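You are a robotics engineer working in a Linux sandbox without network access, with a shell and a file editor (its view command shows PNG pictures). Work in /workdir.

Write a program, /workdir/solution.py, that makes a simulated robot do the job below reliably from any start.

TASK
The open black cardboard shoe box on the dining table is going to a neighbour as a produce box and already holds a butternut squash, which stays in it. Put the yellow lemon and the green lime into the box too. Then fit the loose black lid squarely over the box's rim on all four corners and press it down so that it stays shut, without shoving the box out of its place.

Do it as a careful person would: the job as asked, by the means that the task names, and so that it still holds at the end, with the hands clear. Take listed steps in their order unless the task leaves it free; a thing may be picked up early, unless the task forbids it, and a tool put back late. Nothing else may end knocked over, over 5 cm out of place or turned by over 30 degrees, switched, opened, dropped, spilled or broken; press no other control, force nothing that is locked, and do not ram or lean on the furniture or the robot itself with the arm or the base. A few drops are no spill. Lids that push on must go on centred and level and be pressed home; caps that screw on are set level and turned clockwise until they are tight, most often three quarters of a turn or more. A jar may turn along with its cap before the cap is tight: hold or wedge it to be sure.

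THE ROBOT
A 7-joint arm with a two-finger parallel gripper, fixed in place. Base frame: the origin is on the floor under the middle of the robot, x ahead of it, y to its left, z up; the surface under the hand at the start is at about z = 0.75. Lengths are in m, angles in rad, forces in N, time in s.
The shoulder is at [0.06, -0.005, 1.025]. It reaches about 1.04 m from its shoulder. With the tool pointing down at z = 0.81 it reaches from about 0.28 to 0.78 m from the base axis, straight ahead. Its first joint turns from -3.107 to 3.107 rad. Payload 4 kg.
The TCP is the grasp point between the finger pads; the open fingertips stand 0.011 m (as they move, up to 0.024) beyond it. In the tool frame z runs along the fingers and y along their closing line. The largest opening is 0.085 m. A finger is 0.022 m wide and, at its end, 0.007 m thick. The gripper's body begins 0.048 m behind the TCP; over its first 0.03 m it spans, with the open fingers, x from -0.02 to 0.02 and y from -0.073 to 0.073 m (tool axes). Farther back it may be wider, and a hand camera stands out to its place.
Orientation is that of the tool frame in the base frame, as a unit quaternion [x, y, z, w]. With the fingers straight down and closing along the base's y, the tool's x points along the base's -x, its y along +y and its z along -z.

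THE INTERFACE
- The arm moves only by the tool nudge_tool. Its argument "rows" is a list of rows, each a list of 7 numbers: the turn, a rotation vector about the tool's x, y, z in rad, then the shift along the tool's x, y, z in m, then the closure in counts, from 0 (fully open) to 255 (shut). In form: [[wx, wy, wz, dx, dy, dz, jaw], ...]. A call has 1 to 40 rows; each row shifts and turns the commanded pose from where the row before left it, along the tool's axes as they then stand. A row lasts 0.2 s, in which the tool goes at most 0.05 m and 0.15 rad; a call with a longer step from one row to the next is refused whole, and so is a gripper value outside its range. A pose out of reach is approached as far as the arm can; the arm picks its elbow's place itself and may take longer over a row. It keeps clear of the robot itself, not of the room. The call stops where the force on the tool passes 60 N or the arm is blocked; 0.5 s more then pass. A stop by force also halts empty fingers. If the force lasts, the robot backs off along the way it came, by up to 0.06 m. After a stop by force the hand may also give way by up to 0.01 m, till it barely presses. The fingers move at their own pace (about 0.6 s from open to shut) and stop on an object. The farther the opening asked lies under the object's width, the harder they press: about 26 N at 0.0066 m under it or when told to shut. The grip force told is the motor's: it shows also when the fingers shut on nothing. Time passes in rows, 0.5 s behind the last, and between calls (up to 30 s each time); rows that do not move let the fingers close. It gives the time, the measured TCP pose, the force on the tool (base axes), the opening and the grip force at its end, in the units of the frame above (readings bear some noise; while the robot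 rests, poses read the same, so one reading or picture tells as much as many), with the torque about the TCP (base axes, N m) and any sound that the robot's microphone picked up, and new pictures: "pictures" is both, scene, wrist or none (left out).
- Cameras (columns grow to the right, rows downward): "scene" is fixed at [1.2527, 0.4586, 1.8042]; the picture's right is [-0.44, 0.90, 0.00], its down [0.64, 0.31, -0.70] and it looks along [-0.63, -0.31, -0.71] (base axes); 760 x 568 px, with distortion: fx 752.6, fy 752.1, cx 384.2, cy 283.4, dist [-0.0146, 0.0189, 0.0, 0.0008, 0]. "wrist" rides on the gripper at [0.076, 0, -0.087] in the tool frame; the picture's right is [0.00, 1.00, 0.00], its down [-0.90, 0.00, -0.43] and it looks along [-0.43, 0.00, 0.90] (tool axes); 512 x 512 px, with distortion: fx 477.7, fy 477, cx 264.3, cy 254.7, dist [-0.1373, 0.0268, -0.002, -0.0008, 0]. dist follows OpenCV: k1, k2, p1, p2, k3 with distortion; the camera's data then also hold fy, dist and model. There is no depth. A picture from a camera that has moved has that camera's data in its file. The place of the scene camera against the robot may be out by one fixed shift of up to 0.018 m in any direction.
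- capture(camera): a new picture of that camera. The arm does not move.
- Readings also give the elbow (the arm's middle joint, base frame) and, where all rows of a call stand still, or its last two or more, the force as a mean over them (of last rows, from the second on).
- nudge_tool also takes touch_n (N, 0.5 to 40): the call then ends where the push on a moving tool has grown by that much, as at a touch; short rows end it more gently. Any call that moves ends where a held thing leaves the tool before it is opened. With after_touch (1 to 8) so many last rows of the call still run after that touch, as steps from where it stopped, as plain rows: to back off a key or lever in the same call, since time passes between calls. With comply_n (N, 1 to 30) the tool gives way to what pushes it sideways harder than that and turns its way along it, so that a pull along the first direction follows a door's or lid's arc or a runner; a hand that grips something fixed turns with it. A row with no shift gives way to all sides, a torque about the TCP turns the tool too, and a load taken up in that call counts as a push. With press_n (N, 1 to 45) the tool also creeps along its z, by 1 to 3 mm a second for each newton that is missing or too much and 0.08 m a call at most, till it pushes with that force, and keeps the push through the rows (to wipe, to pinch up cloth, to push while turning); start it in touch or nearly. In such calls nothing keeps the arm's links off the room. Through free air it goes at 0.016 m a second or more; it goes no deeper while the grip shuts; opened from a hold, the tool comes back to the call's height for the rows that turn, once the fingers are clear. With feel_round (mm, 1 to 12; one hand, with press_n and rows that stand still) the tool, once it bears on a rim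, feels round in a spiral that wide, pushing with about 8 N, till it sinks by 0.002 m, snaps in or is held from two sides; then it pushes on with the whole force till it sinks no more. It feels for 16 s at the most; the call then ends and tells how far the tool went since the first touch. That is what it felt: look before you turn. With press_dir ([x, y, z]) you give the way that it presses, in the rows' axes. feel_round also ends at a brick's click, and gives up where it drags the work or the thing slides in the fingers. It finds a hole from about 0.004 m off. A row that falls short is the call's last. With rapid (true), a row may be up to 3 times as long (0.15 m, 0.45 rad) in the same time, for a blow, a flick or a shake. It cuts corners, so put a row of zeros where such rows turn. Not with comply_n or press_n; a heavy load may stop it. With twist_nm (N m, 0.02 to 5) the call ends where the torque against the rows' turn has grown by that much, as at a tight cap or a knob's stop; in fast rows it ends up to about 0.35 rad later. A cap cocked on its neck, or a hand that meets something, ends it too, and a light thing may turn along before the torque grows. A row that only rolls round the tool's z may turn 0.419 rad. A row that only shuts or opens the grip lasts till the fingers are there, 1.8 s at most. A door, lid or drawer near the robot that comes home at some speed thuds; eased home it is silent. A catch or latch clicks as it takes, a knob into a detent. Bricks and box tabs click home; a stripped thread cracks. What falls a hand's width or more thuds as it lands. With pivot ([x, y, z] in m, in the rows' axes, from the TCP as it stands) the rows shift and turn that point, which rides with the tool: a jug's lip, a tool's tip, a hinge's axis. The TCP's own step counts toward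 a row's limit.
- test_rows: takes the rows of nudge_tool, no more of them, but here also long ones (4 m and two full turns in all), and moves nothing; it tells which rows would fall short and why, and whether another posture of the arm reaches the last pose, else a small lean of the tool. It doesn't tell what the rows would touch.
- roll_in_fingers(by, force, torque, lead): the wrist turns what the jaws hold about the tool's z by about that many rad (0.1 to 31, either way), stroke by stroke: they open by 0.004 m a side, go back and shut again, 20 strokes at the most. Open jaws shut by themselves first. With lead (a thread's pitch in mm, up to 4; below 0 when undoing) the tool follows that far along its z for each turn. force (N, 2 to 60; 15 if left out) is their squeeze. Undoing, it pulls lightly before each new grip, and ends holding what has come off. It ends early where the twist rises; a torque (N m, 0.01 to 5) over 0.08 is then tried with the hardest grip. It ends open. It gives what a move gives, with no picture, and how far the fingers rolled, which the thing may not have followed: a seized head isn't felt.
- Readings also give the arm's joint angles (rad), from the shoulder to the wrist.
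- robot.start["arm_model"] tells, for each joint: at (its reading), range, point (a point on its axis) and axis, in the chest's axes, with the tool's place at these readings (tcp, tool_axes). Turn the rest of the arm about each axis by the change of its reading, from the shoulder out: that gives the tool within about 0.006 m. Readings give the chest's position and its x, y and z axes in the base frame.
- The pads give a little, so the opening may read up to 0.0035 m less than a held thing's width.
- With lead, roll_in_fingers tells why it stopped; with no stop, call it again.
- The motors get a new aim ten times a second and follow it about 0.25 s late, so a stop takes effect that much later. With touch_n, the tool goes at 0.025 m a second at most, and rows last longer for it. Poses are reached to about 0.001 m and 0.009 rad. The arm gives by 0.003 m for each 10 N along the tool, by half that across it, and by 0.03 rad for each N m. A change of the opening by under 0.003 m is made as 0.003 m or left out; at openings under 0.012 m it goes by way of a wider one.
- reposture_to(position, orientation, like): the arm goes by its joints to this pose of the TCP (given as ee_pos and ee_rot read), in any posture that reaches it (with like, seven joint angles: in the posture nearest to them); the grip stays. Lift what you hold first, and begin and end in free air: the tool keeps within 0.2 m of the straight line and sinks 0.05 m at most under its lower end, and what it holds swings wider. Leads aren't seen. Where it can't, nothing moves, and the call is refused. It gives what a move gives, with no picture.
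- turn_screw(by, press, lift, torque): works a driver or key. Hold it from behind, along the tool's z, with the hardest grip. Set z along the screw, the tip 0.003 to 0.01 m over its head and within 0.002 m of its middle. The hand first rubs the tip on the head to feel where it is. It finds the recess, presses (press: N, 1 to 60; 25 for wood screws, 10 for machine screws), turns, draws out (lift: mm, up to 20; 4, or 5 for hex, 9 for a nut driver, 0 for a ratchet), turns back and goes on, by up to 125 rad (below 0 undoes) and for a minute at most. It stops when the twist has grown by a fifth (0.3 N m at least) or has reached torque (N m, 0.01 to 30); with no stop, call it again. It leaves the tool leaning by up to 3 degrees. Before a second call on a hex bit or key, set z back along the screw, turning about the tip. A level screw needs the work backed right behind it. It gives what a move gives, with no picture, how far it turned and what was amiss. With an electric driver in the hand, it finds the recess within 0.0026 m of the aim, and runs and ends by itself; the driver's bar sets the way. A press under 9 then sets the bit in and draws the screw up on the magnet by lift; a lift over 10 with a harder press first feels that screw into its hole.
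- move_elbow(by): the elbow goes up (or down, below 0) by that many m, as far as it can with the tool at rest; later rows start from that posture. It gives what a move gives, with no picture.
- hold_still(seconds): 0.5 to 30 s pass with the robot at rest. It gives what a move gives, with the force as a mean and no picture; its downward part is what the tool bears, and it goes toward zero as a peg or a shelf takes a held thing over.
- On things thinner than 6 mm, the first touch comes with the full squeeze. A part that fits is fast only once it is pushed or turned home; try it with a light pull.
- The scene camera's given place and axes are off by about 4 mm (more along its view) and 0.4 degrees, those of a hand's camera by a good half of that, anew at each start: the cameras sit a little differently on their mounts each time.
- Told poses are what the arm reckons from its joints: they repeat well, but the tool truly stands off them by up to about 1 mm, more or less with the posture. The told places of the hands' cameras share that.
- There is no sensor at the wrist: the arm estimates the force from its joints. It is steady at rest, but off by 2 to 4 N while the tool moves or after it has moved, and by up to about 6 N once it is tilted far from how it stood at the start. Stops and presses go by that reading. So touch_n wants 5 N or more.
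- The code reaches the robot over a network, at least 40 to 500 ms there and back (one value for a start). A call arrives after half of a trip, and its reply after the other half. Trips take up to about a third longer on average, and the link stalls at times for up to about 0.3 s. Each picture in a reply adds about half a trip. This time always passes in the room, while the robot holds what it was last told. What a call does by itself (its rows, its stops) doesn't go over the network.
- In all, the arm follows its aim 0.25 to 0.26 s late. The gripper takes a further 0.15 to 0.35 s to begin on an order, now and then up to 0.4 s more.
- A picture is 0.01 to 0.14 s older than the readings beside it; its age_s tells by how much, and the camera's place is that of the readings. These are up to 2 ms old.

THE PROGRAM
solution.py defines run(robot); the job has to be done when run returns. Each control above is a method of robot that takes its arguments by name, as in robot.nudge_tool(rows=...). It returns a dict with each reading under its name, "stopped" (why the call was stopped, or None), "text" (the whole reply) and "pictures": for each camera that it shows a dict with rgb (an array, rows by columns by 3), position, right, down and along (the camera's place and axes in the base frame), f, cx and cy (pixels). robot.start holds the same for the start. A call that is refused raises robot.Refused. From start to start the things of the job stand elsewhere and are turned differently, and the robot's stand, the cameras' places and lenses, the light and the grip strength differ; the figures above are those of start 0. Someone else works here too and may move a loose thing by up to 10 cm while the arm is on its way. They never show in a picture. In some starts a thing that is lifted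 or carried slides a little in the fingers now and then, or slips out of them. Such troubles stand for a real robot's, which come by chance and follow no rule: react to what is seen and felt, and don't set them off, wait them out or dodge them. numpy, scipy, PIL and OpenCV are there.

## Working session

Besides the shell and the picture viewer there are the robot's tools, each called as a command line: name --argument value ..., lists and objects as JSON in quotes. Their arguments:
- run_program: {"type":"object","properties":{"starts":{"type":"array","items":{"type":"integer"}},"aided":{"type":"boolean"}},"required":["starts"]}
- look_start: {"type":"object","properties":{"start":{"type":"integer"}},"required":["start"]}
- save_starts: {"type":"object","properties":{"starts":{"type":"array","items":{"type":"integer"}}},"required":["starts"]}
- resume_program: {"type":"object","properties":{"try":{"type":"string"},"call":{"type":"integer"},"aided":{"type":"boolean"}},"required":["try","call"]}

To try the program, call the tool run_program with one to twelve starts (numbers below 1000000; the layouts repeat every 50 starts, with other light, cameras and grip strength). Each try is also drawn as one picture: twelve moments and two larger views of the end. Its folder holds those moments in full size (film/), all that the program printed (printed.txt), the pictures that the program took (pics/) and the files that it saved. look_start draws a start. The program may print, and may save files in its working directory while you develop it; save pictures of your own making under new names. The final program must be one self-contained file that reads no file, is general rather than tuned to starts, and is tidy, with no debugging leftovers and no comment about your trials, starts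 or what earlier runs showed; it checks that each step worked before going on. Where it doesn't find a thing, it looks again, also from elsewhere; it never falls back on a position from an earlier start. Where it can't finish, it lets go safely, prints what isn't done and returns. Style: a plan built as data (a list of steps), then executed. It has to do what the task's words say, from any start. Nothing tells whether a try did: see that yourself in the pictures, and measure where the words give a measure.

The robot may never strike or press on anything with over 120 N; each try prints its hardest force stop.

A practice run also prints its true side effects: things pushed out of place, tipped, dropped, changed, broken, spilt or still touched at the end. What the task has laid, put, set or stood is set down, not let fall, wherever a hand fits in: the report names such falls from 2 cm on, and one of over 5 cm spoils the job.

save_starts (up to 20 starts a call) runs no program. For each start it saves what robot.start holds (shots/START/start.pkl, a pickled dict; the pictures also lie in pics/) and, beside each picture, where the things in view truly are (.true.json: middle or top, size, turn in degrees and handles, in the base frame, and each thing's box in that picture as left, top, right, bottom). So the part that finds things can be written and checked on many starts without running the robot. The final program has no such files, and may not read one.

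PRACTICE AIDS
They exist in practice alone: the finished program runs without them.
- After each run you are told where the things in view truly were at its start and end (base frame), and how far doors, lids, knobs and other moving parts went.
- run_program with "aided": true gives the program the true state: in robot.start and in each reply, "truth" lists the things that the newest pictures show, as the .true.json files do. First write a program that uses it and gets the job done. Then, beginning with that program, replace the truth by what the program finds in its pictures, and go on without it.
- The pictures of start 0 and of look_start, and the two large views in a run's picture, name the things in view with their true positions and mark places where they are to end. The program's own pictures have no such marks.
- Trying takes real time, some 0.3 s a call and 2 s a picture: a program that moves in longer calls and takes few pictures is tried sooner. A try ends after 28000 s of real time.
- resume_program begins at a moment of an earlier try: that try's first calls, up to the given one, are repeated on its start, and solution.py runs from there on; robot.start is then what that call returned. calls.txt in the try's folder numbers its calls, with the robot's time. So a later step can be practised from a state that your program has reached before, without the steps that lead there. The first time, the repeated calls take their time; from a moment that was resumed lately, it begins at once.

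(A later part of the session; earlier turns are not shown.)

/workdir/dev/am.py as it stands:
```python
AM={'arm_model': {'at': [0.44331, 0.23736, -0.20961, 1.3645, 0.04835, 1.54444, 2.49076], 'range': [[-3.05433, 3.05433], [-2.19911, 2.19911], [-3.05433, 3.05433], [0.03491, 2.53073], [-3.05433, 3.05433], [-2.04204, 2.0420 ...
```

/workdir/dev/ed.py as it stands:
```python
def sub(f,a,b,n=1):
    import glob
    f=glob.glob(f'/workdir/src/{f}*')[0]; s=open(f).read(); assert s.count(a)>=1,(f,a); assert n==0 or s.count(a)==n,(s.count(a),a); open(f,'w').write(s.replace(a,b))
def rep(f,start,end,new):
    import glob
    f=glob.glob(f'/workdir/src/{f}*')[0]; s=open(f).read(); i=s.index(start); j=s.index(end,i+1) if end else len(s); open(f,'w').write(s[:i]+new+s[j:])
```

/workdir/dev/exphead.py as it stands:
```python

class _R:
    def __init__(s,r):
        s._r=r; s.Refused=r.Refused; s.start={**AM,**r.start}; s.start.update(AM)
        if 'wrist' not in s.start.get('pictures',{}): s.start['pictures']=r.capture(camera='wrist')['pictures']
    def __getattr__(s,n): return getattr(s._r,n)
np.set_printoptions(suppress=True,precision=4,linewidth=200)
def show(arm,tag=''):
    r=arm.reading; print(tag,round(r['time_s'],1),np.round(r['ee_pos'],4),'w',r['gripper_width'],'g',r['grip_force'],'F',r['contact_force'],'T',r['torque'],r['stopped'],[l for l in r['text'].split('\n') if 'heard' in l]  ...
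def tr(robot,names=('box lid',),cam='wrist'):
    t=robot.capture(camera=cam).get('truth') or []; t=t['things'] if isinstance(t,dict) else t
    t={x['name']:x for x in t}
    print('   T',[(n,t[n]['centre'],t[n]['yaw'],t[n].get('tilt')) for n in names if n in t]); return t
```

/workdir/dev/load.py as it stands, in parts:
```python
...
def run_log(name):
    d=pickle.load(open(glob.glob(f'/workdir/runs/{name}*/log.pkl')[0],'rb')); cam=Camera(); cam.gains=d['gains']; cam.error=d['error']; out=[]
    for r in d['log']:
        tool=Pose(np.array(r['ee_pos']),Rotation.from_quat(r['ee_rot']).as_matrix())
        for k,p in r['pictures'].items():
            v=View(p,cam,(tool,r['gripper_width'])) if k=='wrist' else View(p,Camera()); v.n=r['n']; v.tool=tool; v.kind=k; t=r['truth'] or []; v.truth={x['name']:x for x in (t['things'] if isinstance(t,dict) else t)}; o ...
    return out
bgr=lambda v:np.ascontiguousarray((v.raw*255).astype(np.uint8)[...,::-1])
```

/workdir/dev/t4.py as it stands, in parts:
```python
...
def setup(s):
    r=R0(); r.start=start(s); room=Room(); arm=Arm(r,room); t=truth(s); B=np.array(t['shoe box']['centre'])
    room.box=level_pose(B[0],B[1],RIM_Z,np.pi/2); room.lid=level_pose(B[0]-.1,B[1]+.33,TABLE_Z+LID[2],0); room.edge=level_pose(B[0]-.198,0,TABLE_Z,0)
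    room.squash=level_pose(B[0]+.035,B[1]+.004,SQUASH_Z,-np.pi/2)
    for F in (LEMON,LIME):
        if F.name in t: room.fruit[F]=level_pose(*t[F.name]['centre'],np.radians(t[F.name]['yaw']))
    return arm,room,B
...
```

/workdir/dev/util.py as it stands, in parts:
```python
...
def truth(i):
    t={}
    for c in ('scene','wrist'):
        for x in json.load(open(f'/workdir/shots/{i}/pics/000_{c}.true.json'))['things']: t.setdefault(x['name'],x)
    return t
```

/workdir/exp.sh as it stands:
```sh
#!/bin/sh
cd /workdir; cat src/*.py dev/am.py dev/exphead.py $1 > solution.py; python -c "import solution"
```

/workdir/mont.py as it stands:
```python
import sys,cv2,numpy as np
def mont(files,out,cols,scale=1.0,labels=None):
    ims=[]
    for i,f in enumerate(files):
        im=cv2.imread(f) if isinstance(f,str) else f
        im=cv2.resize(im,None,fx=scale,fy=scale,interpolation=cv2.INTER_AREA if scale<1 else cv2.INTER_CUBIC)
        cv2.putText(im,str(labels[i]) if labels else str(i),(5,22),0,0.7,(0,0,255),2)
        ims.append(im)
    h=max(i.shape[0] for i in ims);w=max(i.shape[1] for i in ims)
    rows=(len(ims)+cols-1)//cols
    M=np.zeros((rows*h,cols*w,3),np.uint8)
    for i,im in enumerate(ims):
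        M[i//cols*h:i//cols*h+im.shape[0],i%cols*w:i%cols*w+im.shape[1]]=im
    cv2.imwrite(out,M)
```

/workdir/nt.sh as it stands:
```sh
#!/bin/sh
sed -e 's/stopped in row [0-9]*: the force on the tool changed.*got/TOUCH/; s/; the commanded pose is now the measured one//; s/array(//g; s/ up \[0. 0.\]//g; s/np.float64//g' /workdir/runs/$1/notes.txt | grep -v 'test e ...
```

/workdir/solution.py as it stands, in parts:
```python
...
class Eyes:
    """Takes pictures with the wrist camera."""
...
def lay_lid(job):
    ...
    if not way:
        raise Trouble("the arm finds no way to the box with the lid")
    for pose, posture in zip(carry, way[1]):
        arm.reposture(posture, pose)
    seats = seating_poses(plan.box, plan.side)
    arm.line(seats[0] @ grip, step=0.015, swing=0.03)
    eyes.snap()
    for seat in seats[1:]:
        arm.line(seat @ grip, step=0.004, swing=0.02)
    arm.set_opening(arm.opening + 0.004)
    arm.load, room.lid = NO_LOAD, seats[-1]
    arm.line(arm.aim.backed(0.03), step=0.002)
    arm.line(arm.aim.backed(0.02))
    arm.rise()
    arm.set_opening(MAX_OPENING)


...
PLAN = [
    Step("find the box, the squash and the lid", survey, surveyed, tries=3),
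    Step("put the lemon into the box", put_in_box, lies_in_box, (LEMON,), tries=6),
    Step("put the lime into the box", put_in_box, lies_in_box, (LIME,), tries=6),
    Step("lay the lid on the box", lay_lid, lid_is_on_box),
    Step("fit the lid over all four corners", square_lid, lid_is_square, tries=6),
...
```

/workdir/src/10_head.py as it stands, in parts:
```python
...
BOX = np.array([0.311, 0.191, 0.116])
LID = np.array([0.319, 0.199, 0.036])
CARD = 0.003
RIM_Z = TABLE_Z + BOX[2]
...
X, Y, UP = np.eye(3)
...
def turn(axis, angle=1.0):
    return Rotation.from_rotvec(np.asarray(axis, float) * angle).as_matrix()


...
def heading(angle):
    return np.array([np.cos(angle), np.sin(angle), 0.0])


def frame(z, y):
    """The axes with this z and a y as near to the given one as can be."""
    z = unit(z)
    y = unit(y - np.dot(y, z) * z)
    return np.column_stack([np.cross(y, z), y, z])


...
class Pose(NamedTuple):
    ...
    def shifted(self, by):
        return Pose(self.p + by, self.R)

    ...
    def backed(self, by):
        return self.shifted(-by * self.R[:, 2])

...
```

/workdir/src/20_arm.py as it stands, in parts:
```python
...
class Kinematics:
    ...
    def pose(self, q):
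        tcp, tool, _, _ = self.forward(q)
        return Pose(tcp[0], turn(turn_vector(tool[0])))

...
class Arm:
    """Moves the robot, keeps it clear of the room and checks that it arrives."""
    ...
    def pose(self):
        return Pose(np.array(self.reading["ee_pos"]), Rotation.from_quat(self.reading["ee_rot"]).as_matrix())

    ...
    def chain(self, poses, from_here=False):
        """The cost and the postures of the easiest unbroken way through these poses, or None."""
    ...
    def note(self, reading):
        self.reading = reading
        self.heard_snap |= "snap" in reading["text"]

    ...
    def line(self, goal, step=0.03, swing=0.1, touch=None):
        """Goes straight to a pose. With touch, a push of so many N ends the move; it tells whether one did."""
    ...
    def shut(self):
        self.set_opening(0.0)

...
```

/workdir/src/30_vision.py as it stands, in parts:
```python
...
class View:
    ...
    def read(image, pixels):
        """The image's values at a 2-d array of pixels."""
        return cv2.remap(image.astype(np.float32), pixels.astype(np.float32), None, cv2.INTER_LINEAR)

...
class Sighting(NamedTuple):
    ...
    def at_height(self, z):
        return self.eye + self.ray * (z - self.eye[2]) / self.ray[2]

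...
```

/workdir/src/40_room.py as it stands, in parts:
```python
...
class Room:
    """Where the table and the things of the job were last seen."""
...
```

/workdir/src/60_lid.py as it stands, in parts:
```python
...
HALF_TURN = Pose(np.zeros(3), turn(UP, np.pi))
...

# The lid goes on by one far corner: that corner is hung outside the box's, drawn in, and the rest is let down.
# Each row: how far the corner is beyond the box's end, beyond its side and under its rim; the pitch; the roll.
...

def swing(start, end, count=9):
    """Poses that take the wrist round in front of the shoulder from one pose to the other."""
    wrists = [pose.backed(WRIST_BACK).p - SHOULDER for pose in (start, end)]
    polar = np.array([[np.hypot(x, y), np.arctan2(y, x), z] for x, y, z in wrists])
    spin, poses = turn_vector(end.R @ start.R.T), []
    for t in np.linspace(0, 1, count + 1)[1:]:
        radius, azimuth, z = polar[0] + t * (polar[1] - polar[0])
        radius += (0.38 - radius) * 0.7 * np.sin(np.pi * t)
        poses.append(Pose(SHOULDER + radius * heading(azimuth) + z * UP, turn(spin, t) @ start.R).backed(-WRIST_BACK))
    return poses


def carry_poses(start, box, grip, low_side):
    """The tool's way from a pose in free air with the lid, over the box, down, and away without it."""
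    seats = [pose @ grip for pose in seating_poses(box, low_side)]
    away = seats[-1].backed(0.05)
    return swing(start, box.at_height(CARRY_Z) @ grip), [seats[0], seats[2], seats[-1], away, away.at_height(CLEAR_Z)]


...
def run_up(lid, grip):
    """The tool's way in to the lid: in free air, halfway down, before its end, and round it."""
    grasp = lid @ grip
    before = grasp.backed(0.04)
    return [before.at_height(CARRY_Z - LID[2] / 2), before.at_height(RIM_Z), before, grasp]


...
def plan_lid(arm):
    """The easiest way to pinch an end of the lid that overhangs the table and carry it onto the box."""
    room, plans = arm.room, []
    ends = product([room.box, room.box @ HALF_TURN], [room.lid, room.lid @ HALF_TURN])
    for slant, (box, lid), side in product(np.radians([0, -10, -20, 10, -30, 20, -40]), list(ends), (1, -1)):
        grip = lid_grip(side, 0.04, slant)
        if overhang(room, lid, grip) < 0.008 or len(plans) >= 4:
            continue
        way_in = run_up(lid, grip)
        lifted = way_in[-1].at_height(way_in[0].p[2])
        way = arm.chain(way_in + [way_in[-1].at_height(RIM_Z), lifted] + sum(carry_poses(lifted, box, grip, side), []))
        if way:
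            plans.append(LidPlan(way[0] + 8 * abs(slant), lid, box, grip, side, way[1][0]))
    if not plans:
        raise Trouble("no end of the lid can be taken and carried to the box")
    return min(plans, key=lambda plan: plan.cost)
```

resume_program --try "019_start7" --call 133 --aided true

```text
start 7: the program ran to its end; ended at 258 s after 31 calls; force stops 0; side effects: shoe box/cap is still touched; picture: runs/020_start7/film.png
truly, at the start (base frame, m): lemon middle [0.829, -0.093, 0.778], turned -85.0 degrees; shoe box middle [0.5, 0.16, 0.808], turned -90.0 degrees; lime middle [0.821, 0.291, 0.773], turned -108.0 degrees
truly, at the end (base frame, m): lemon middle [0.45, 0.082, 0.782], turned 24.0 degrees; shoe box middle [0.5, 0.16, 0.808], turned -90.0 degrees; lime middle [0.447, 0.186, 0.777], turned 66.0 degrees; box lid middle [0.4, 0.491, 0.963], turned -179.0 degrees; napkin middle [0.52, 0.719, 0.752], its own corners [[0.607, 0.833, 0.751], [0.6, 0.833, 0.752], [0.603, 0.826, 0.753], [0.606, 0.823, 0.754]], 26% lying open
truly, parts that move: dial turns from 0 (shut) to 355 (open) degrees: 0 at the start, 0 to 0 on the way, 0 at the end
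 234.0 [0.2347 0.5308 0.768 ] w 0.0357 g 35.6 F [3.3, -2.1, 1.6] T [-0.34, 0.32, 0.17] None 
 235.9 [0.2349 0.5311 0.7888] w 0.0357 g 35.8 F [2.6, -1.2, 0.2] T [-0.3, 0.33, -0.16] None 
   T [('box lid', [0.401, 0.49, 0.789], 180.0, 0)]
 239.7 [0.2349 0.531  0.7884] w 0.0357 g 35.4 F [2.8, -1.3, 0.2] T [-0.3, 0.34, -0.15] None 
   T [('box lid', [0.401, 0.49, 0.788], 180.0, 0)]
 243.6 [0.2349 0.531  0.7884] w 0.0357 g 35.5 F [2.7, -1.3, 0.1] T [-0.3, 0.33, -0.15] None 
   T [('box lid', [0.401, 0.49, 0.788], 180.0, 0)]
 247.4 [0.2349 0.531  0.7884] w 0.0357 g 35.8 F [2.8, -1.4, 0.1] T [-0.3, 0.32, -0.14] None 
   T [('box lid', [0.401, 0.49, 0.788], 180.0, 0)]
 249.3 [0.2347 0.5308 0.8182] w 0.0357 g 35.8 F [2.8, -1.8, 0.6] T [-0.29, 0.22, 0.02] None 
   T [('box lid', [0.401, 0.491, 0.793], -179.0, 9)]
 250.7 [0.2349 0.5306 0.8479] w 0.0357 g 35.7 F [3.2, -2.3, -0.2] T [-0.35, 0.17, 0.08] None 
   T [('box lid', [0.401, 0.491, 0.823], -179.0, 9)]
 252.1 [0.2349 0.5304 0.8783] w 0.0357 g 35.7 F [4.0, -1.8, -0.1] T [-0.48, 0.01, 0.03] None 
   T [('box lid', [0.4, 0.491, 0.842], -179.0, 13)]
 253.4 [0.2347 0.5307 0.908 ] w 0.0354 g 36.3 F [4.3, -1.8, 0.0] T [-0.21, 0.14, 0.02] None 
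   T [('box lid', [0.399, 0.491, 0.872], -179.0, 13)]
 254.8 [0.2346 0.531  0.9381] w 0.0354 g 36.2 F [3.5, -1.0, 0.0] T [-0.33, 0.13, -0.2] None 
   T [('box lid', [0.399, 0.492, 0.902], -179.0, 13)]
 256.2 [0.2354 0.5303 0.9687] w 0.0354 g 35.3 F [2.7, -1.7, 0.1] T [-0.34, 0.13, -0.09] None 
   T [('box lid', [0.4, 0.491, 0.932], -179.0, 13)]
 257.6 [0.2348 0.5303 0.9988] w 0.0354 g 35.7 F [3.0, -2.1, 0.4] T [-0.42, 0.18, 0.1] None 
   T [('box lid', [0.4, 0.491, 0.963], -179.0, 13)]
```

```bash
cd /workdir; cat > /tmp/e1.py <<'E'
def run(robot):
    robot=_R(robot); arm=Arm(robot,Room()); arm.note(robot.hold_still(seconds=1)); show(arm)
    g=arm.pose.shifted(0.051*Y); arm.line(g); robot.capture(camera='wrist')
    g=g.backed(-0.04-0.012); arm.line(g,step=.01); robot.capture(camera='wrist'); arm.shut(); show(arm); tr(robot)
    arm.line(g.shifted(.02*UP),step=.005); show(arm); tr(robot)
    for z in (.05,.08,.11,.14,.17,.2,.23):
        try: arm.line(g.shifted(z*UP),step=.02)
        except Trouble as e: print(e); show(arm); tr(robot); return
        show(arm); tr(robot)
    for i in range(6):
        try: arm.line(g.shifted(.23*UP+(0.15*X if i%2==0 else 0)),step=.02)
        except Trouble as e: print(e); show(arm); tr(robot); return
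        show(arm); tr(robot)
E
./exp.sh /tmp/e1.py
```

```text
(no output)
```

resume_program --try "019_start7" --call 128 --aided true

```text
start 7: the program ran to its end; ended at 264 s after 51 calls; force stops 0; side effects: shoe box/cap is still touched; picture: runs/021_start7/film.png
truly, at the start (base frame, m): lemon middle [0.829, -0.093, 0.778], turned -85.0 degrees; shoe box middle [0.5, 0.16, 0.808], turned -90.0 degrees; lime middle [0.821, 0.291, 0.773], turned -108.0 degrees
truly, at the end (base frame, m): lemon middle [0.45, 0.082, 0.782], turned 24.0 degrees; shoe box middle [0.5, 0.16, 0.808], turned -90.0 degrees; lime middle [0.447, 0.186, 0.777], turned 66.0 degrees; box lid middle [0.399, 0.485, 0.996], turned 179.0 degrees; napkin middle [0.52, 0.719, 0.752], its own corners [[0.607, 0.833, 0.751], [0.6, 0.833, 0.752], [0.603, 0.826, 0.753], [0.606, 0.823, 0.754]], 26% lying open
truly, parts that move: dial turns from 0 (shut) to 355 (open) degrees: 0 at the start, 0 to 0 on the way, 0 at the end
 229.5 [0.1953 0.5307 0.7679] w 0.0853 g 0.0 F [2.9, -1.0, 1.9] T [-0.43, 0.31, 0.1] None 
 235.5 [0.2468 0.5823 0.7681] w 0.0357 g 35.8 F [3.1, -1.1, 0.5] T [-0.4, 0.06, 0.08] None 
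   T [('box lid', [0.4, 0.49, 0.768], 180.0, 0)]
 237.5 [0.247  0.5817 0.7884] w 0.0357 g 35.5 F [3.0, -1.3, 0.3] T [-0.26, 0.13, 0.02] None 
   T [('box lid', [0.4, 0.489, 0.788], 180.0, 0)]
 239.5 [0.2476 0.5819 0.8184] w 0.0371 g 31.5 F [3.0, -1.0, 0.8] T [-0.25, 0.26, 0.11] None 
   T [('box lid', [0.399, 0.487, 0.795], 179.0, 9)]
 240.9 [0.247  0.5822 0.8476] w 0.0371 g 31.7 F [2.9, -1.7, -0.3] T [-0.14, 0.09, 0.01] None 
   T [('box lid', [0.398, 0.487, 0.824], 179.0, 9)]
 242.3 [0.2469 0.5822 0.8779] w 0.0367 g 30.6 F [4.2, -1.3, -0.5] T [-0.19, 0.07, 0.0] None 
   T [('box lid', [0.399, 0.488, 0.863], 179.0, 6)]
 243.7 [0.2468 0.5822 0.9086] w 0.0367 g 29.6 F [3.8, -0.8, 0.8] T [-0.3, 0.25, -0.1] None 
   T [('box lid', [0.399, 0.487, 0.893], 179.0, 6)]
 245.1 [0.2477 0.5824 0.9388] w 0.0367 g 29.9 F [3.9, -0.9, 0.0] T [-0.34, 0.16, -0.09] None 
   T [('box lid', [0.4, 0.488, 0.923], 179.0, 6)]
 246.5 [0.2476 0.5821 0.9678] w 0.0367 g 30.1 F [3.7, -1.6, 0.3] T [-0.2, 0.22, 0.1] None 
   T [('box lid', [0.4, 0.488, 0.952], 179.0, 6)]
 248.0 [0.2472 0.5827 0.9985] w 0.0367 g 30.4 F [3.1, -1.1, 0.3] T [-0.24, 0.19, -0.15] None 
   T [('box lid', [0.4, 0.488, 0.983], 179.0, 6)]
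 250.6 [0.3971 0.5836 0.9983] w 0.036 g 35.1 F [4.1, -2.4, 0.3] T [-0.36, 0.2, 0.17] None 
   T [('box lid', [0.551, 0.49, 0.993], 180.0, 2)]
 253.2 [0.247  0.5828 0.9985] w 0.036 g 35.3 F [3.2, -1.5, 0.4] T [-0.03, 0.25, 0.19] None 
   T [('box lid', [0.401, 0.489, 0.993], 180.0, 2)]
 255.8 [0.3967 0.5831 0.998 ] w 0.036 g 34.9 F [3.0, -1.7, 0.7] T [-0.23, 0.24, 0.08] None 
   T [('box lid', [0.551, 0.489, 0.993], 180.0, 2)]
 258.3 [0.2466 0.5828 0.9984] w 0.036 g 35.3 F [3.7, -1.3, 0.8] T [-0.15, 0.21, 0.01] None 
   T [('box lid', [0.401, 0.489, 0.994], 180.0, 2)]
 261.0 [0.3974 0.5832 0.9984] w 0.0357 g 35.1 F [2.7, -1.8, 0.8] T [-0.39, 0.23, 0.07] None 
   T [('box lid', [0.549, 0.486, 0.996], 179.0, 1)]
 263.6 [0.2473 0.5826 0.9982] w 0.0357 g 35.1 F [3.8, -0.4, 0.0] T [-0.24, 0.16, -0.08] None 
   T [('box lid', [0.399, 0.485, 0.996], 179.0, 1)]
```

```bash
cd /workdir; ls runs/021_start7 runs/021_start7/pics | head -50; python - <<'E'
import sys,glob,cv2; sys.path.insert(0,'dev'); sys.path.insert(0,'.')
from mont import mont
F=sorted(glob.glob('runs/021_start7/pics/*wrist.png')); print(len(F))
F=F[-17:]
F=[F[i] for i in (0,1,2,4,7,10,11,16)]
mont([cv2.imread(f) for f in F],'v/a.png',4,0.8,[f[-13:-10] for f in F])
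E
```

```text
runs/021_start7:
calls.txt
film
film.png
pics
printed.txt
solution.py

runs/021_start7/pics:
158_wrist.json
158_wrist.png
162_wrist.json
162_wrist.png
165_wrist.json
165_wrist.png
168_wrist.json
168_wrist.png
171_wrist.json
171_wrist.png
174_wrist.json
174_wrist.png
177_wrist.json
177_wrist.png
180_wrist.json
180_wrist.png
183_wrist.json
183_wrist.png
186_wrist.json
186_wrist.png
189_wrist.json
189_wrist.png
193_wrist.json
193_wrist.png
196_wrist.json
196_wrist.png
199_wrist.json
199_wrist.png
202_wrist.json
202_wrist.png
205_wrist.json
205_wrist.png
208_wrist.json
208_wrist.png
212_wrist.json
212_wrist.png
18
```

View /workdir/v/a.png

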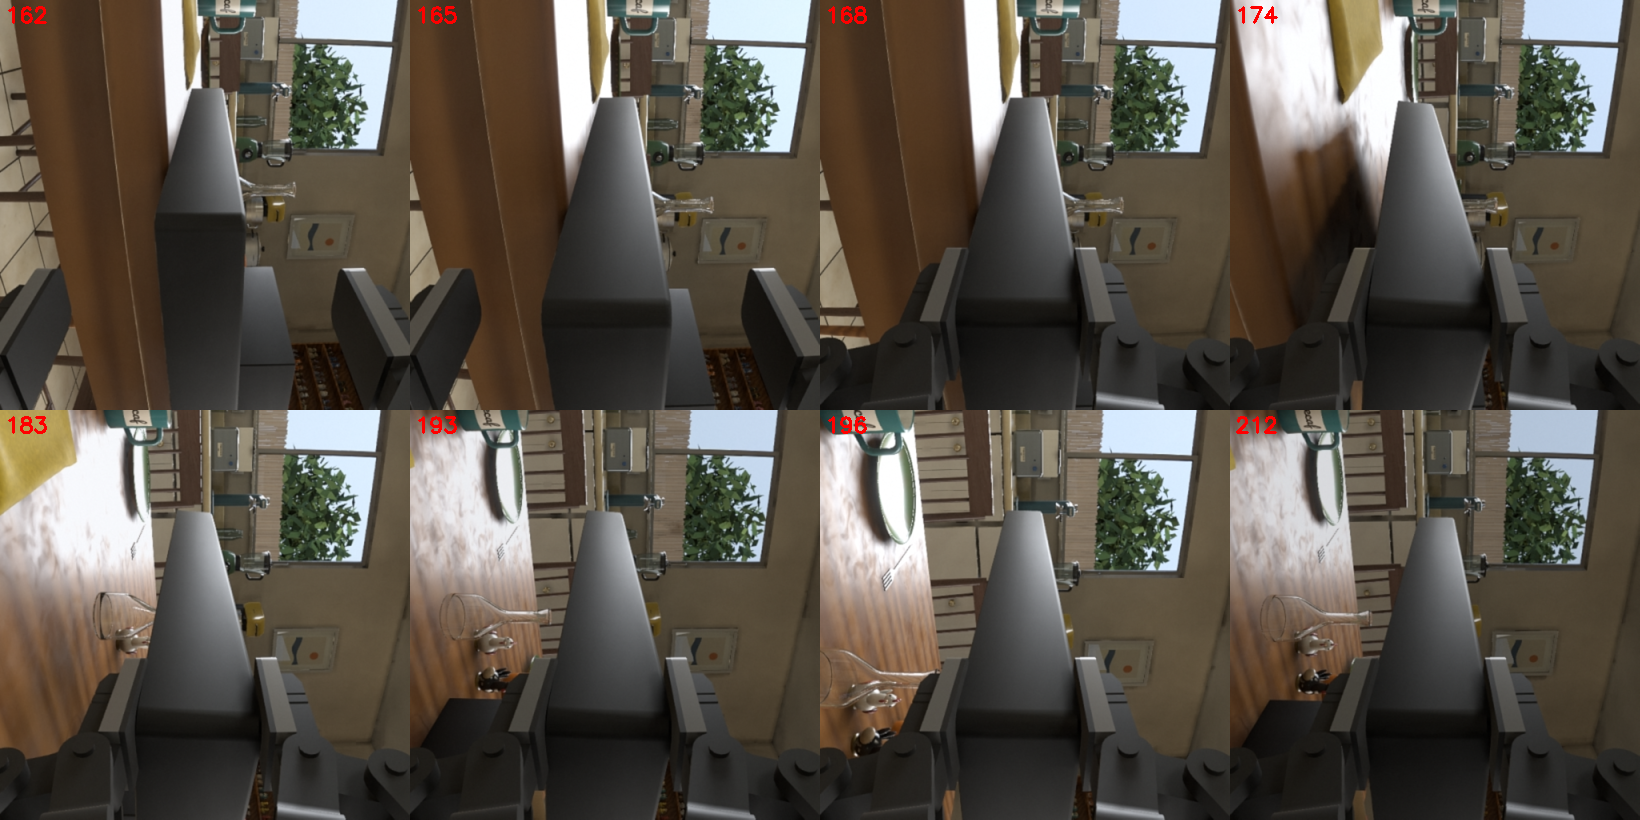

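```bash
cd /workdir; cat dev/t4.py | head -30; python - <<'E'
exec(open('dev/ed.py').read())
rep('60','# The lid goes on by one far corner','def swing','''# The lid goes on by one far corner: that corner is hung outside the box's and drawn against its side, then the other
# far corner is let down. Each row: how far that corner is beyond the box's end, beside it and under its rim; how far
# the held corner is beside the box; the pitch and the roll in degrees.
SEATING = [(0.009, 0.009, -0.030, 0.009, 10, 7),
           (0.009, 0.009, 0.013, 0.009, 10, 7),
           (0.008, -0.003, 0.013, 0.003, 10, 7),
           (0.008, -0.003, 0.013, 0.003, 10, -1),
           (0.007, 0.001, 0.020, 0.001, 10, 0),
           (0.000, 0.001, 0.030, 0.001, 9, 0)]


def lid_grip(side, slant):
    """The tool's pose in the lid's frame, pinching a corner at its -x end with the camera looking along its side.

    The lower finger bears both skirts that meet there, so the lid cannot topple between the pads.
    """
    axes = frame(heading(side * slant), side * UP)
    return Pose(np.array([-1, side, -1]) * LID / 2 - axes @ [0.0085, 0, -0.006], axes)


def seating_poses(box, low_side):
    """The poses that the lid goes through to get onto the box, with its +x end leading."""
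    corner = np.array([LID[0] / 2 - CARD, low_side * (LID[1] / 2 - CARD), -LID[2]])
    poses = []
    for beyond, beside, under, held_beside, pitch, roll in SEATING:
        yaw = low_side * (beside - held_beside) / BOX[0]
        R = turn(UP, yaw) @ turn(Y, np.radians(pitch)) @ turn(X, -low_side * np.radians(roll))
        place = np.array([BOX[0] / 2 + beyond, low_side * (BOX[1] / 2 + beside), -under])
        poses.append(box @ Pose(place - R @ corner, R))
    return poses


''')
sub('60','np.radians([0, -10, -20, 10, -30, 20, -40])','np.radians([0, -10, 10])')
sub('60','lid_grip(side, 0.04, slant)','lid_grip(side, slant)')
sub('60','before = grasp.backed(0.04)','before = grasp.backed(0.045)')
E
cat > dev/t5.py <<'E'
exec(open('dev/t4.py').read().split("def cyl")[0])
def one(s):
    arm,room,B=setup(s); out=[]; lid=room.lid; t0=time.time()
    for box in (room.box,room.box@HALF_TURN):
      for side in (1,-1):
        o=[]
        for slant in (-10,0,10,20):
            grip=lid_grip(side,np.radians(slant)); way=run_up(lid,grip); g=way[-1]; up=g.at_height(way[0].p[2])
            a,b=carry_poses(up,box,grip,side)
            w=arm.chain(way+[g.at_height(RIM_Z),up]+a+b)
            o.append('%4.1f'%w[0] if w else '   -')
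        out.append(' '.join(o))
    return f'{s:2d} {B[0]:.2f} {B[1]:5.2f} '+' | '.join(out)+' %.0fs'%(time.time()-t0)
if __name__=='__main__':
    from multiprocessing import Pool
    d={}
    for s in range(50): d.setdefault(tuple(truth(s)['shoe box']['centre'][:2]),s)
    for o in Pool(2).imap(one,[d[k] for k in sorted(d)]): print(o,flush=True)
E
OMP_NUM_THREADS=1 python dev/t5.py
```

```text
exec(open('dev/load.py').read())
class R0: pass
def setup(s):
    r=R0(); r.start=start(s); room=Room(); arm=Arm(r,room); t=truth(s); B=np.array(t['shoe box']['centre'])
    room.box=level_pose(B[0],B[1],RIM_Z,np.pi/2); room.lid=level_pose(B[0]-.1,B[1]+.33,TABLE_Z+LID[2],0); room.edge=level_pose(B[0]-.198,0,TABLE_Z,0)
    room.squash=level_pose(B[0]+.035,B[1]+.004,SQUASH_Z,-np.pi/2)
    for F in (LEMON,LIME):
        if F.name in t: room.fruit[F]=level_pose(*t[F.name]['centre'],np.radians(t[F.name]['yaw']))
    return arm,room,B
def cyl(x,y,r,h):
    g=lattice(np.arange(-r,r,CELL),np.arange(-r,r,CELL),np.arange(.008,h,.008)).reshape(-1,3); return g[np.hypot(g[:,0],g[:,1])<r]+[x,y,.75]
def one(s):
    arm,room,B=setup(s); out=[]
    if s in SS: C=room.clutter(views_of(pickle.load(open(f'data/{s}.pkl','rb'))))
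    else: C=np.vstack([cyl(*c) for c in ((.15,.26,.04,.16),(.2,.11,.03,.08),(.23,.17,.03,.08),(.32,-.02,.052,.12),(.27,-.06,.02,.1),(.25,-.36,.04,.1),(.48,-.1,.09,.025))])+[B[0],B[1],0]
    for F in list(room.fruit):
        t0=time.time()
        try:
            g,q=plan_grasp(arm,F,C); ly=room.fruit[F]; f=HandField(F.opening); gap=lambda f,g,P:round(1000*float(f(g.p[None],g.R[None],P).min()))
            o=f"{F.name} lean {np.degrees(np.arccos(-g.R[2,2])):.0f} ytilt {np.degrees(np.arcsin(g.R[2,1])):.0f} askew {np.degrees(np.arcsin(g.R[:,1]@ly.R[:,0])):.0f} back {np.linalg.norm(g.p-ly.p)*1000:.0f} solid {gap(f,g,room.surfaces(F))} clut {gap(f,g,C)} low {1000*(min(lowest_fingertip(g.p[None],g.R[None],w)[0] for w in (F.width,F.opening))-.75):.0f} str {stretch(*g):.3f}"
            arm.reading={**arm.reading,'gripper_width':F.width,'joint angles':q}; ih=g.inverse()@ly
            d,q=plan_set_down(arm,F,ih,[]); f=HandField(F.width+RELEASE,F,ih)
            o+=f" > {np.round((d.p-B)[:2]*1000)} lean {np.degrees(np.arccos(-d.R[2,2])):.0f} gap {gap(f,d,room.surfaces(F))}"
            p=d@ih; room.fruit[F]=level_pose(*p.p[:2],.753+F.width/2,p.yaw)
        except Trouble as e: o=f'{F.name} FAIL {e}'
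        out.append(o+' %.0fs'%(time.time()-t0))
    return f'{s} '+' | '.join(out)
if __name__=='__main__':
    from multiprocessing import Pool
    import os; print(os.cpu_count())
34 0.45 -0.09 32.9    -    -    - |    -    -    -    - | 28.5 25.9 28.1    - |    -    -    -    - 3s
23 0.45  0.01    - 28.4 30.9    - |    -    -    - 23.1 |    -    - 24.4 22.6 |    -    -    -    - 4s
49 0.45  0.11 30.8 24.2 21.3 21.0 | 33.7 27.2 25.3    - |    -    -    - 18.8 |    -    -    -    - 5s
 1 0.50  0.06 19.3 17.8 18.6    - |    - 27.1 19.0 16.4 |    -    -    - 13.4 |    -    -    -    - 5s
10 0.50  0.11 19.9 17.1 15.8 17.1 | 30.4 19.5 16.7 16.1 |    -    -    - 15.1 |    -    -    -    - 6s
 7 0.50  0.16 20.8 15.8 13.4 13.0 | 21.6 17.6 16.8 17.6 |    -    -    -    - |    -    -    -    - 5s
 0 0.55  0.06 13.8 13.8 15.8    - |    -    - 16.4 12.6 |    -    -    - 10.9 |    -    -    -    - 5s
 3 0.55  0.11 14.1 12.9 13.0 15.7 |    - 17.8 12.7 11.7 |    -    -    -    - |    -    -    -    - 4s
 2 0.55  0.16 14.5 11.5 10.5 11.4 |    - 15.4 12.5 12.5 |    -    -    -    - |    -    -    -    - 4s
20 0.60  0.06 10.4 11.2 15.2    - |    -    - 17.4 10.3 |    -    -    -    - |    -    -    -    - 4s
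 9 0.60  0.11 10.7 10.0 11.3    - |    -    - 11.8  9.8 |    -    -    -    - |    -    -    -    - 4s
15 0.60  0.16 10.5  9.1  8.9 11.2 |    - 16.0 10.2  9.5 |    -    -    -    - |    -    -    -    - 4s
```

```bash
cd /workdir; python - <<'E'
exec(open('dev/ed.py').read())
sub('60','''    return Pose(np.array([-1, side, -1]) * LID / 2 - axes @ [0.0085, 0, -0.006], axes)''','''    corner_in_hand = [0.0085 + 0.028 * min(np.tan(slant), 0), 0, -0.006]
    return Pose(np.array([-1, side, -1]) * LID / 2 - axes @ corner_in_hand, axes)''')
sub('60','np.radians([0, -10, 10])','np.radians([0, 10, -10, 20, 30])')
sub('70','''        arm.line(seat @ grip, step=0.004, swing=0.02)
''','''        arm.line(seat @ grip, step=0.004, swing=0.02)
        eyes.snap()
''')
sub('70','arm.line(arm.aim.backed(0.03), step=0.002)','arm.line(arm.aim.backed(0.036), step=0.002)')
E
cat > dev/lidonly.py <<'E'
del PLAN[1:3]; del PLAN[2:]
_snap=Eyes.snap
def snap(self):
    v=_snap(self)
    if abs(v.told.R[2,2])<0.4: self.robot.capture(camera='scene')
    return v
Eyes.snap=snap
E
cat src/*.py dev/hook.py dev/lidonly.py > solution.py; python -c "import solution"
```

```text
(no output)
```

run_program --starts '[7,10,19,37,34,23,15,20]' --aided true

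```text
start 7: the program ran to its end; ended at 138 s after 93 calls; force stops 0; side effects: none; picture: runs/022_start7/film.png
truly, at the start (base frame, m): lemon middle [0.829, -0.093, 0.778], turned -85.0 degrees; shoe box middle [0.5, 0.16, 0.808], turned -90.0 degrees; lime middle [0.821, 0.291, 0.773], turned -108.0 degrees
truly, at the end (base frame, m): lemon middle [0.829, -0.093, 0.778], turned -85.0 degrees; shoe box middle [0.5, 0.16, 0.808], turned -90.0 degrees; lime middle [0.821, 0.291, 0.773], turned -108.0 degrees; box lid middle [0.5, 0.17, 0.867], turned -90.0 degrees
truly, parts that move: dial turns from 0 (shut) to 355 (open) degrees: 0 at the start, 0 to 0 on the way, 0 at the end
The lemon and the lime are in the box, and its lid is shut.

start 10: the program ran to its end; ended at 132 s after 91 calls; force stops 0; side effects: none; picture: runs/022_start10/film.png
truly, at the start (base frame, m): lemon middle [0.831, -0.064, 0.778], turned 2.0 degrees; shoe box middle [0.5, 0.11, 0.808], turned -90.0 degrees; lime middle [0.648, 0.074, 0.773], turned -177.0 degrees; napkin middle [0.52, -0.171, 0.752], its own corners [[0.63, -0.079, 0.751], [0.623, -0.078, 0.752], [0.625, -0.086, 0.753], [0.627, -0.089, 0.754]], 26% lying open
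truly, at the end (base frame, m): lemon middle [0.831, -0.064, 0.778], turned 2.0 degrees; shoe box middle [0.5, 0.11, 0.808], turned -90.0 degrees; lime middle [0.648, 0.074, 0.773], turned -177.0 degrees; box lid middle [0.501, 0.114, 0.867], turned -90.0 degrees
truly, parts that move: dial turns from 0 (shut) to 355 (open) degrees: 0 at the start, 0 to 0 on the way, 0 at the end
The lemon and the lime are in the box, and its lid is shut.

start 19: the program ran to its end; ended at 133 s after 92 calls; force stops 0; side effects: none; picture: runs/022_start19/film.png
truly, at the start (base frame, m): lemon middle [0.879, -0.043, 0.778], turned 23.0 degrees; shoe box middle [0.6, 0.16, 0.808], turned -90.0 degrees; lime middle [0.744, 0.09, 0.773], turned 8.0 degrees; butternut squash middle [0.635, 0.158, 0.804], turned -90.0 degrees
truly, at the end (base frame, m): lemon middle [0.879, -0.043, 0.778], turned 23.0 degrees; shoe box middle [0.6, 0.159, 0.808], turned -90.0 degrees; lime middle [0.744, 0.09, 0.773], turned 8.0 degrees; box lid middle [0.6, 0.163, 0.867], turned -89.0 degrees
truly, parts that move: dial turns from 0 (shut) to 355 (open) degrees: 0 at the start, 0 to 0 on the way, 0 at the end
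The lemon and the lime are in the box, and its lid is shut.

start 37: the program ran to its end; ended at 130 s after 93 calls; force stops 0; side effects: none; picture: runs/022_start37/film.png
truly, at the start (base frame, m): lemon middle [0.918, -0.056, 0.778], turned 19.0 degrees; shoe box middle [0.6, 0.11, 0.808], turned -90.0 degrees; lime middle [0.749, 0.119, 0.773], turned 108.0 degrees; box lid middle [0.5, 0.44, 0.768], turned 180.0 degrees
truly, at the end (base frame, m): lemon middle [0.918, -0.056, 0.778], turned 19.0 degrees; shoe box middle [0.6, 0.109, 0.808], turned -90.0 degrees; lime middle [0.749, 0.119, 0.773], turned 108.0 degrees; box lid middle [0.6, 0.114, 0.867], turned -90.0 degrees
truly, parts that move: dial turns from 0 (shut) to 355 (open) degrees: 0 at the start, 0 to 0 on the way, 0 at the end
The lemon and the lime are in the box, and its lid is shut.

start 34: the program ran to its end; ended at 123 s after 90 calls; force stops 0; side effects: none; picture: runs/022_start34/film.png
truly, at the start (base frame, m): lemon middle [0.781, -0.281, 0.778], turned -75.0 degrees; shoe box middle [0.45, -0.09, 0.808], turned -90.0 degrees; lime middle [0.766, 0.018, 0.773], turned -83.0 degrees; box lid middle [0.35, 0.24, 0.768], turned 180.0 degrees
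truly, at the end (base frame, m): lemon middle [0.781, -0.281, 0.778], turned -75.0 degrees; shoe box middle [0.45, -0.09, 0.808], turned -90.0 degrees; lime middle [0.766, 0.018, 0.773], turned -83.0 degrees; box lid middle [0.45, -0.095, 0.867], turned 90.0 degrees
truly, parts that move: dial turns from 0 (shut) to 355 (open) degrees: 0 at the start, 0 to 0 on the way, 0 at the end
The lemon and the lime are in the box, and its lid is shut.

start 23: the program ran to its end; ended at 115 s after 92 calls; force stops 0; side effects: none; picture: runs/022_start23/film.png
truly, at the start (base frame, m): lemon middle [0.717, -0.197, 0.778], turned 14.0 degrees; shoe box middle [0.45, 0.01, 0.808], turned -90.0 degrees; lime middle [0.808, 0.131, 0.773], turned 63.0 degrees; butternut squash middle [0.485, 0.008, 0.804], turned -90.0 degrees
truly, at the end (base frame, m): lemon middle [0.717, -0.197, 0.778], turned 14.0 degrees; shoe box middle [0.45, 0.01, 0.808], turned -90.0 degrees; lime middle [0.808, 0.131, 0.773], turned 63.0 degrees; box lid middle [0.45, 0.005, 0.867], turned 90.0 degrees
truly, parts that move: dial turns from 0 (shut) to 355 (open) degrees: 0 at the start, 0 to 0 on the way, 0 at the end
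The lemon and the lime are in the box, and its lid is shut.

start 15: the program ran to its end; ended at 147 s after 92 calls; force stops 0; side effects: none; picture: runs/022_start15/film.png
truly, at the start (base frame, m): lemon middle [0.79, 0.045, 0.778], turned -84.0 degrees; shoe box middle [0.6, 0.16, 0.808], turned -90.0 degrees; lime middle [0.772, 0.185, 0.773], turned -75.0 degrees; butternut squash middle [0.635, 0.158, 0.804], turned -90.0 degrees; box lid middle [0.5, 0.49, 0.768], turned 180.0 degrees
truly, at the end (base frame, m): lemon middle [0.79, 0.045, 0.778], turned -84.0 degrees; shoe box middle [0.6, 0.16, 0.808], turned -90.0 degrees; lime middle [0.772, 0.185, 0.773], turned -75.0 degrees; box lid middle [0.6, 0.164, 0.867], turned -90.0 degrees
truly, parts that move: dial turns from 0 (shut) to 355 (open) degrees: 0 at the start, 0 to 0 on the way, 0 at the end
The lemon and the lime are in the box, and its lid is shut.

start 20: the program ran to its end; ended at 131 s after 92 calls; force stops 0; side effects: none; picture: runs/022_start20/film.png
truly, at the start (base frame, m): lemon middle [0.795, -0.192, 0.778], turned 172.0 degrees; shoe box middle [0.6, 0.06, 0.808], turned -90.0 degrees; lime middle [0.792, 0.004, 0.773], turned -147.0 degrees
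truly, at the end (base frame, m): lemon middle [0.795, -0.192, 0.778], turned 172.0 degrees; shoe box middle [0.6, 0.059, 0.808], turned -90.0 degrees; lime middle [0.792, 0.004, 0.773], turned -147.0 degrees; box lid middle [0.6, 0.064, 0.867], turned -90.0 degrees
truly, parts that move: dial turns from 0 (shut) to 355 (open) degrees: 0 at the start, 0 to 0 on the way, 0 at the end
The lemon and the lime are in the box, and its lid is shut.
```

```bash
cd /workdir; ./nt.sh 022_start7 | tail -22;  ./nt.sh 022_start10 | tail -18; for s in 19 37 34 23 15 20; do ./nt.sh 022_start$s | grep plan_lid; done; python - <<'E'
exec(open('dev/load.py').read())
ims=[];lab=[]
for s in (7,34,15):
    V=run_log(f'022_start{s}'); W=[v for v in V if v.kind=='wrist' and abs(v.told.R[2,2])<0.4]; S=[v for v in V if v.kind=='scene']
    for i in (4,9):
        ims+=[bgr(W[i]),cv2.resize(bgr(S[i])[100:,160:],(512,512))]; lab+=[W[i].n,S[i].n]
mont(ims,'v/a.png',4,0.8,lab)
E
```

```text
2    T lemon [0.829, -0.093, 0.778] -85.0 0
2    T shoe box [0.5, 0.16, 0.808] -90.0 0
2    T lime [0.821, 0.291, 0.773] -108.0 0
9    T butternut squash [0.535, 0.158, 0.804] -90.0 0
11    T box lid [0.4, 0.49, 0.768] 180.0 0
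19 == find the box, the squash and the lid True 38
26 plan_lid ((15.0), 1, [0.98, 0.17, 0.  ]), '[0.3985 0.4905 0.786 ] yaw -0.0', '[0.4985 0.1598 0.866 ] yaw 89.9')
46    T box lid [0.4, 0.488, 0.988] 180.0 4
59    T box lid [0.491, 0.175, 0.942] -91.0 12
63    T box lid [0.492, 0.175, 0.903] -91.0 11
67    T box lid [0.498, 0.173, 0.901] -91.0 12
71    T box lid [0.5, 0.171, 0.889] -90.0 12
75    T box lid [0.501, 0.179, 0.886] -90.0 11
79    T box lid [0.501, 0.172, 0.876] -89.0 9
93    T box lid [0.5, 0.17, 0.867] -90.0 6
93 see_lid_on_box ('[0.4983 0.1731 0.8853] yaw 90.5 up [0.1 6.9]', [34., 35., -4., -4.]))
93 == lay the lid on the box True 138
3    T lemon [0.831, -0.064, 0.778] 2.0 0
3    T shoe box [0.5, 0.11, 0.808] -90.0 0
3    T lime [0.648, 0.074, 0.773] -177.0 0
3    T box lid [0.4, 0.44, 0.768] 180.0 0
9    T butternut squash [0.535, 0.108, 0.804] -90.0 0
17 == find the box, the squash and the lid True 35
24 plan_lid ((16.0), 1, [1., 0., 0.]), '[0.4014 0.4394 0.786 ] yaw -0.0', '[0.5013 0.1089 0.866 ] yaw 90.0')
44    T box lid [0.4, 0.44, 0.998] 180.0 0
45    T box lid [0.4, 0.44, 0.998] -180.0 0
57    T box lid [0.49, 0.124, 0.952] -90.0 12
61    T box lid [0.49, 0.124, 0.909] -90.0 12
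65    T box lid [0.497, 0.122, 0.909] -91.0 12
69    T box lid [0.5, 0.12, 0.896] -91.0 10
73    T box lid [0.501, 0.12, 0.891] -90.0 10
77    T box lid [0.5, 0.113, 0.878] -90.0 9
91    T box lid [0.501, 0.114, 0.867] -90.0 6
91 see_lid_on_box ('[0.5021 0.1161 0.8857] yaw 90.3 up [0.1 6.7]', [34., 34., -3., -3.]))
91 == lay the lid on the box True 132
25 plan_lid ((8.8), 1, [1., 0., 0.]), '[0.5016 0.4922 0.786 ] yaw -0.0', '[0.6021 0.1609 0.866 ] yaw 90.0')
25 plan_lid ((9.5), 1, [1., 0., 0.]), '[0.5026 0.4397 0.786 ] yaw -0.1', '[0.6021 0.109  0.866 ] yaw 89.9')
27 plan_lid ((25.2), 1, [1., 0., 0.]), '[0.3496 0.2422 0.786 ] yaw -0.1', '[ 0.4503 -0.0893  0.866 ] yaw -90.0')
27 plan_lid ((24.5), 1, [0.98, 0.17, 0.  ]), '[0.3512 0.3397 0.786 ] yaw -0.1', '[0.4508 0.0086 0.866 ] yaw -90.1')
25 plan_lid ((8.9), 1, [1., 0., 0.]), '[0.5017 0.4897 0.786 ] yaw -0.1', '[0.6011 0.1587 0.866 ] yaw 89.9')
26 plan_lid ((10.8), 1, [1., 0., 0.]), '[0.5021 0.3894 0.786 ] yaw -0.2', '[0.6013 0.0589 0.866 ] yaw 89.9')
```

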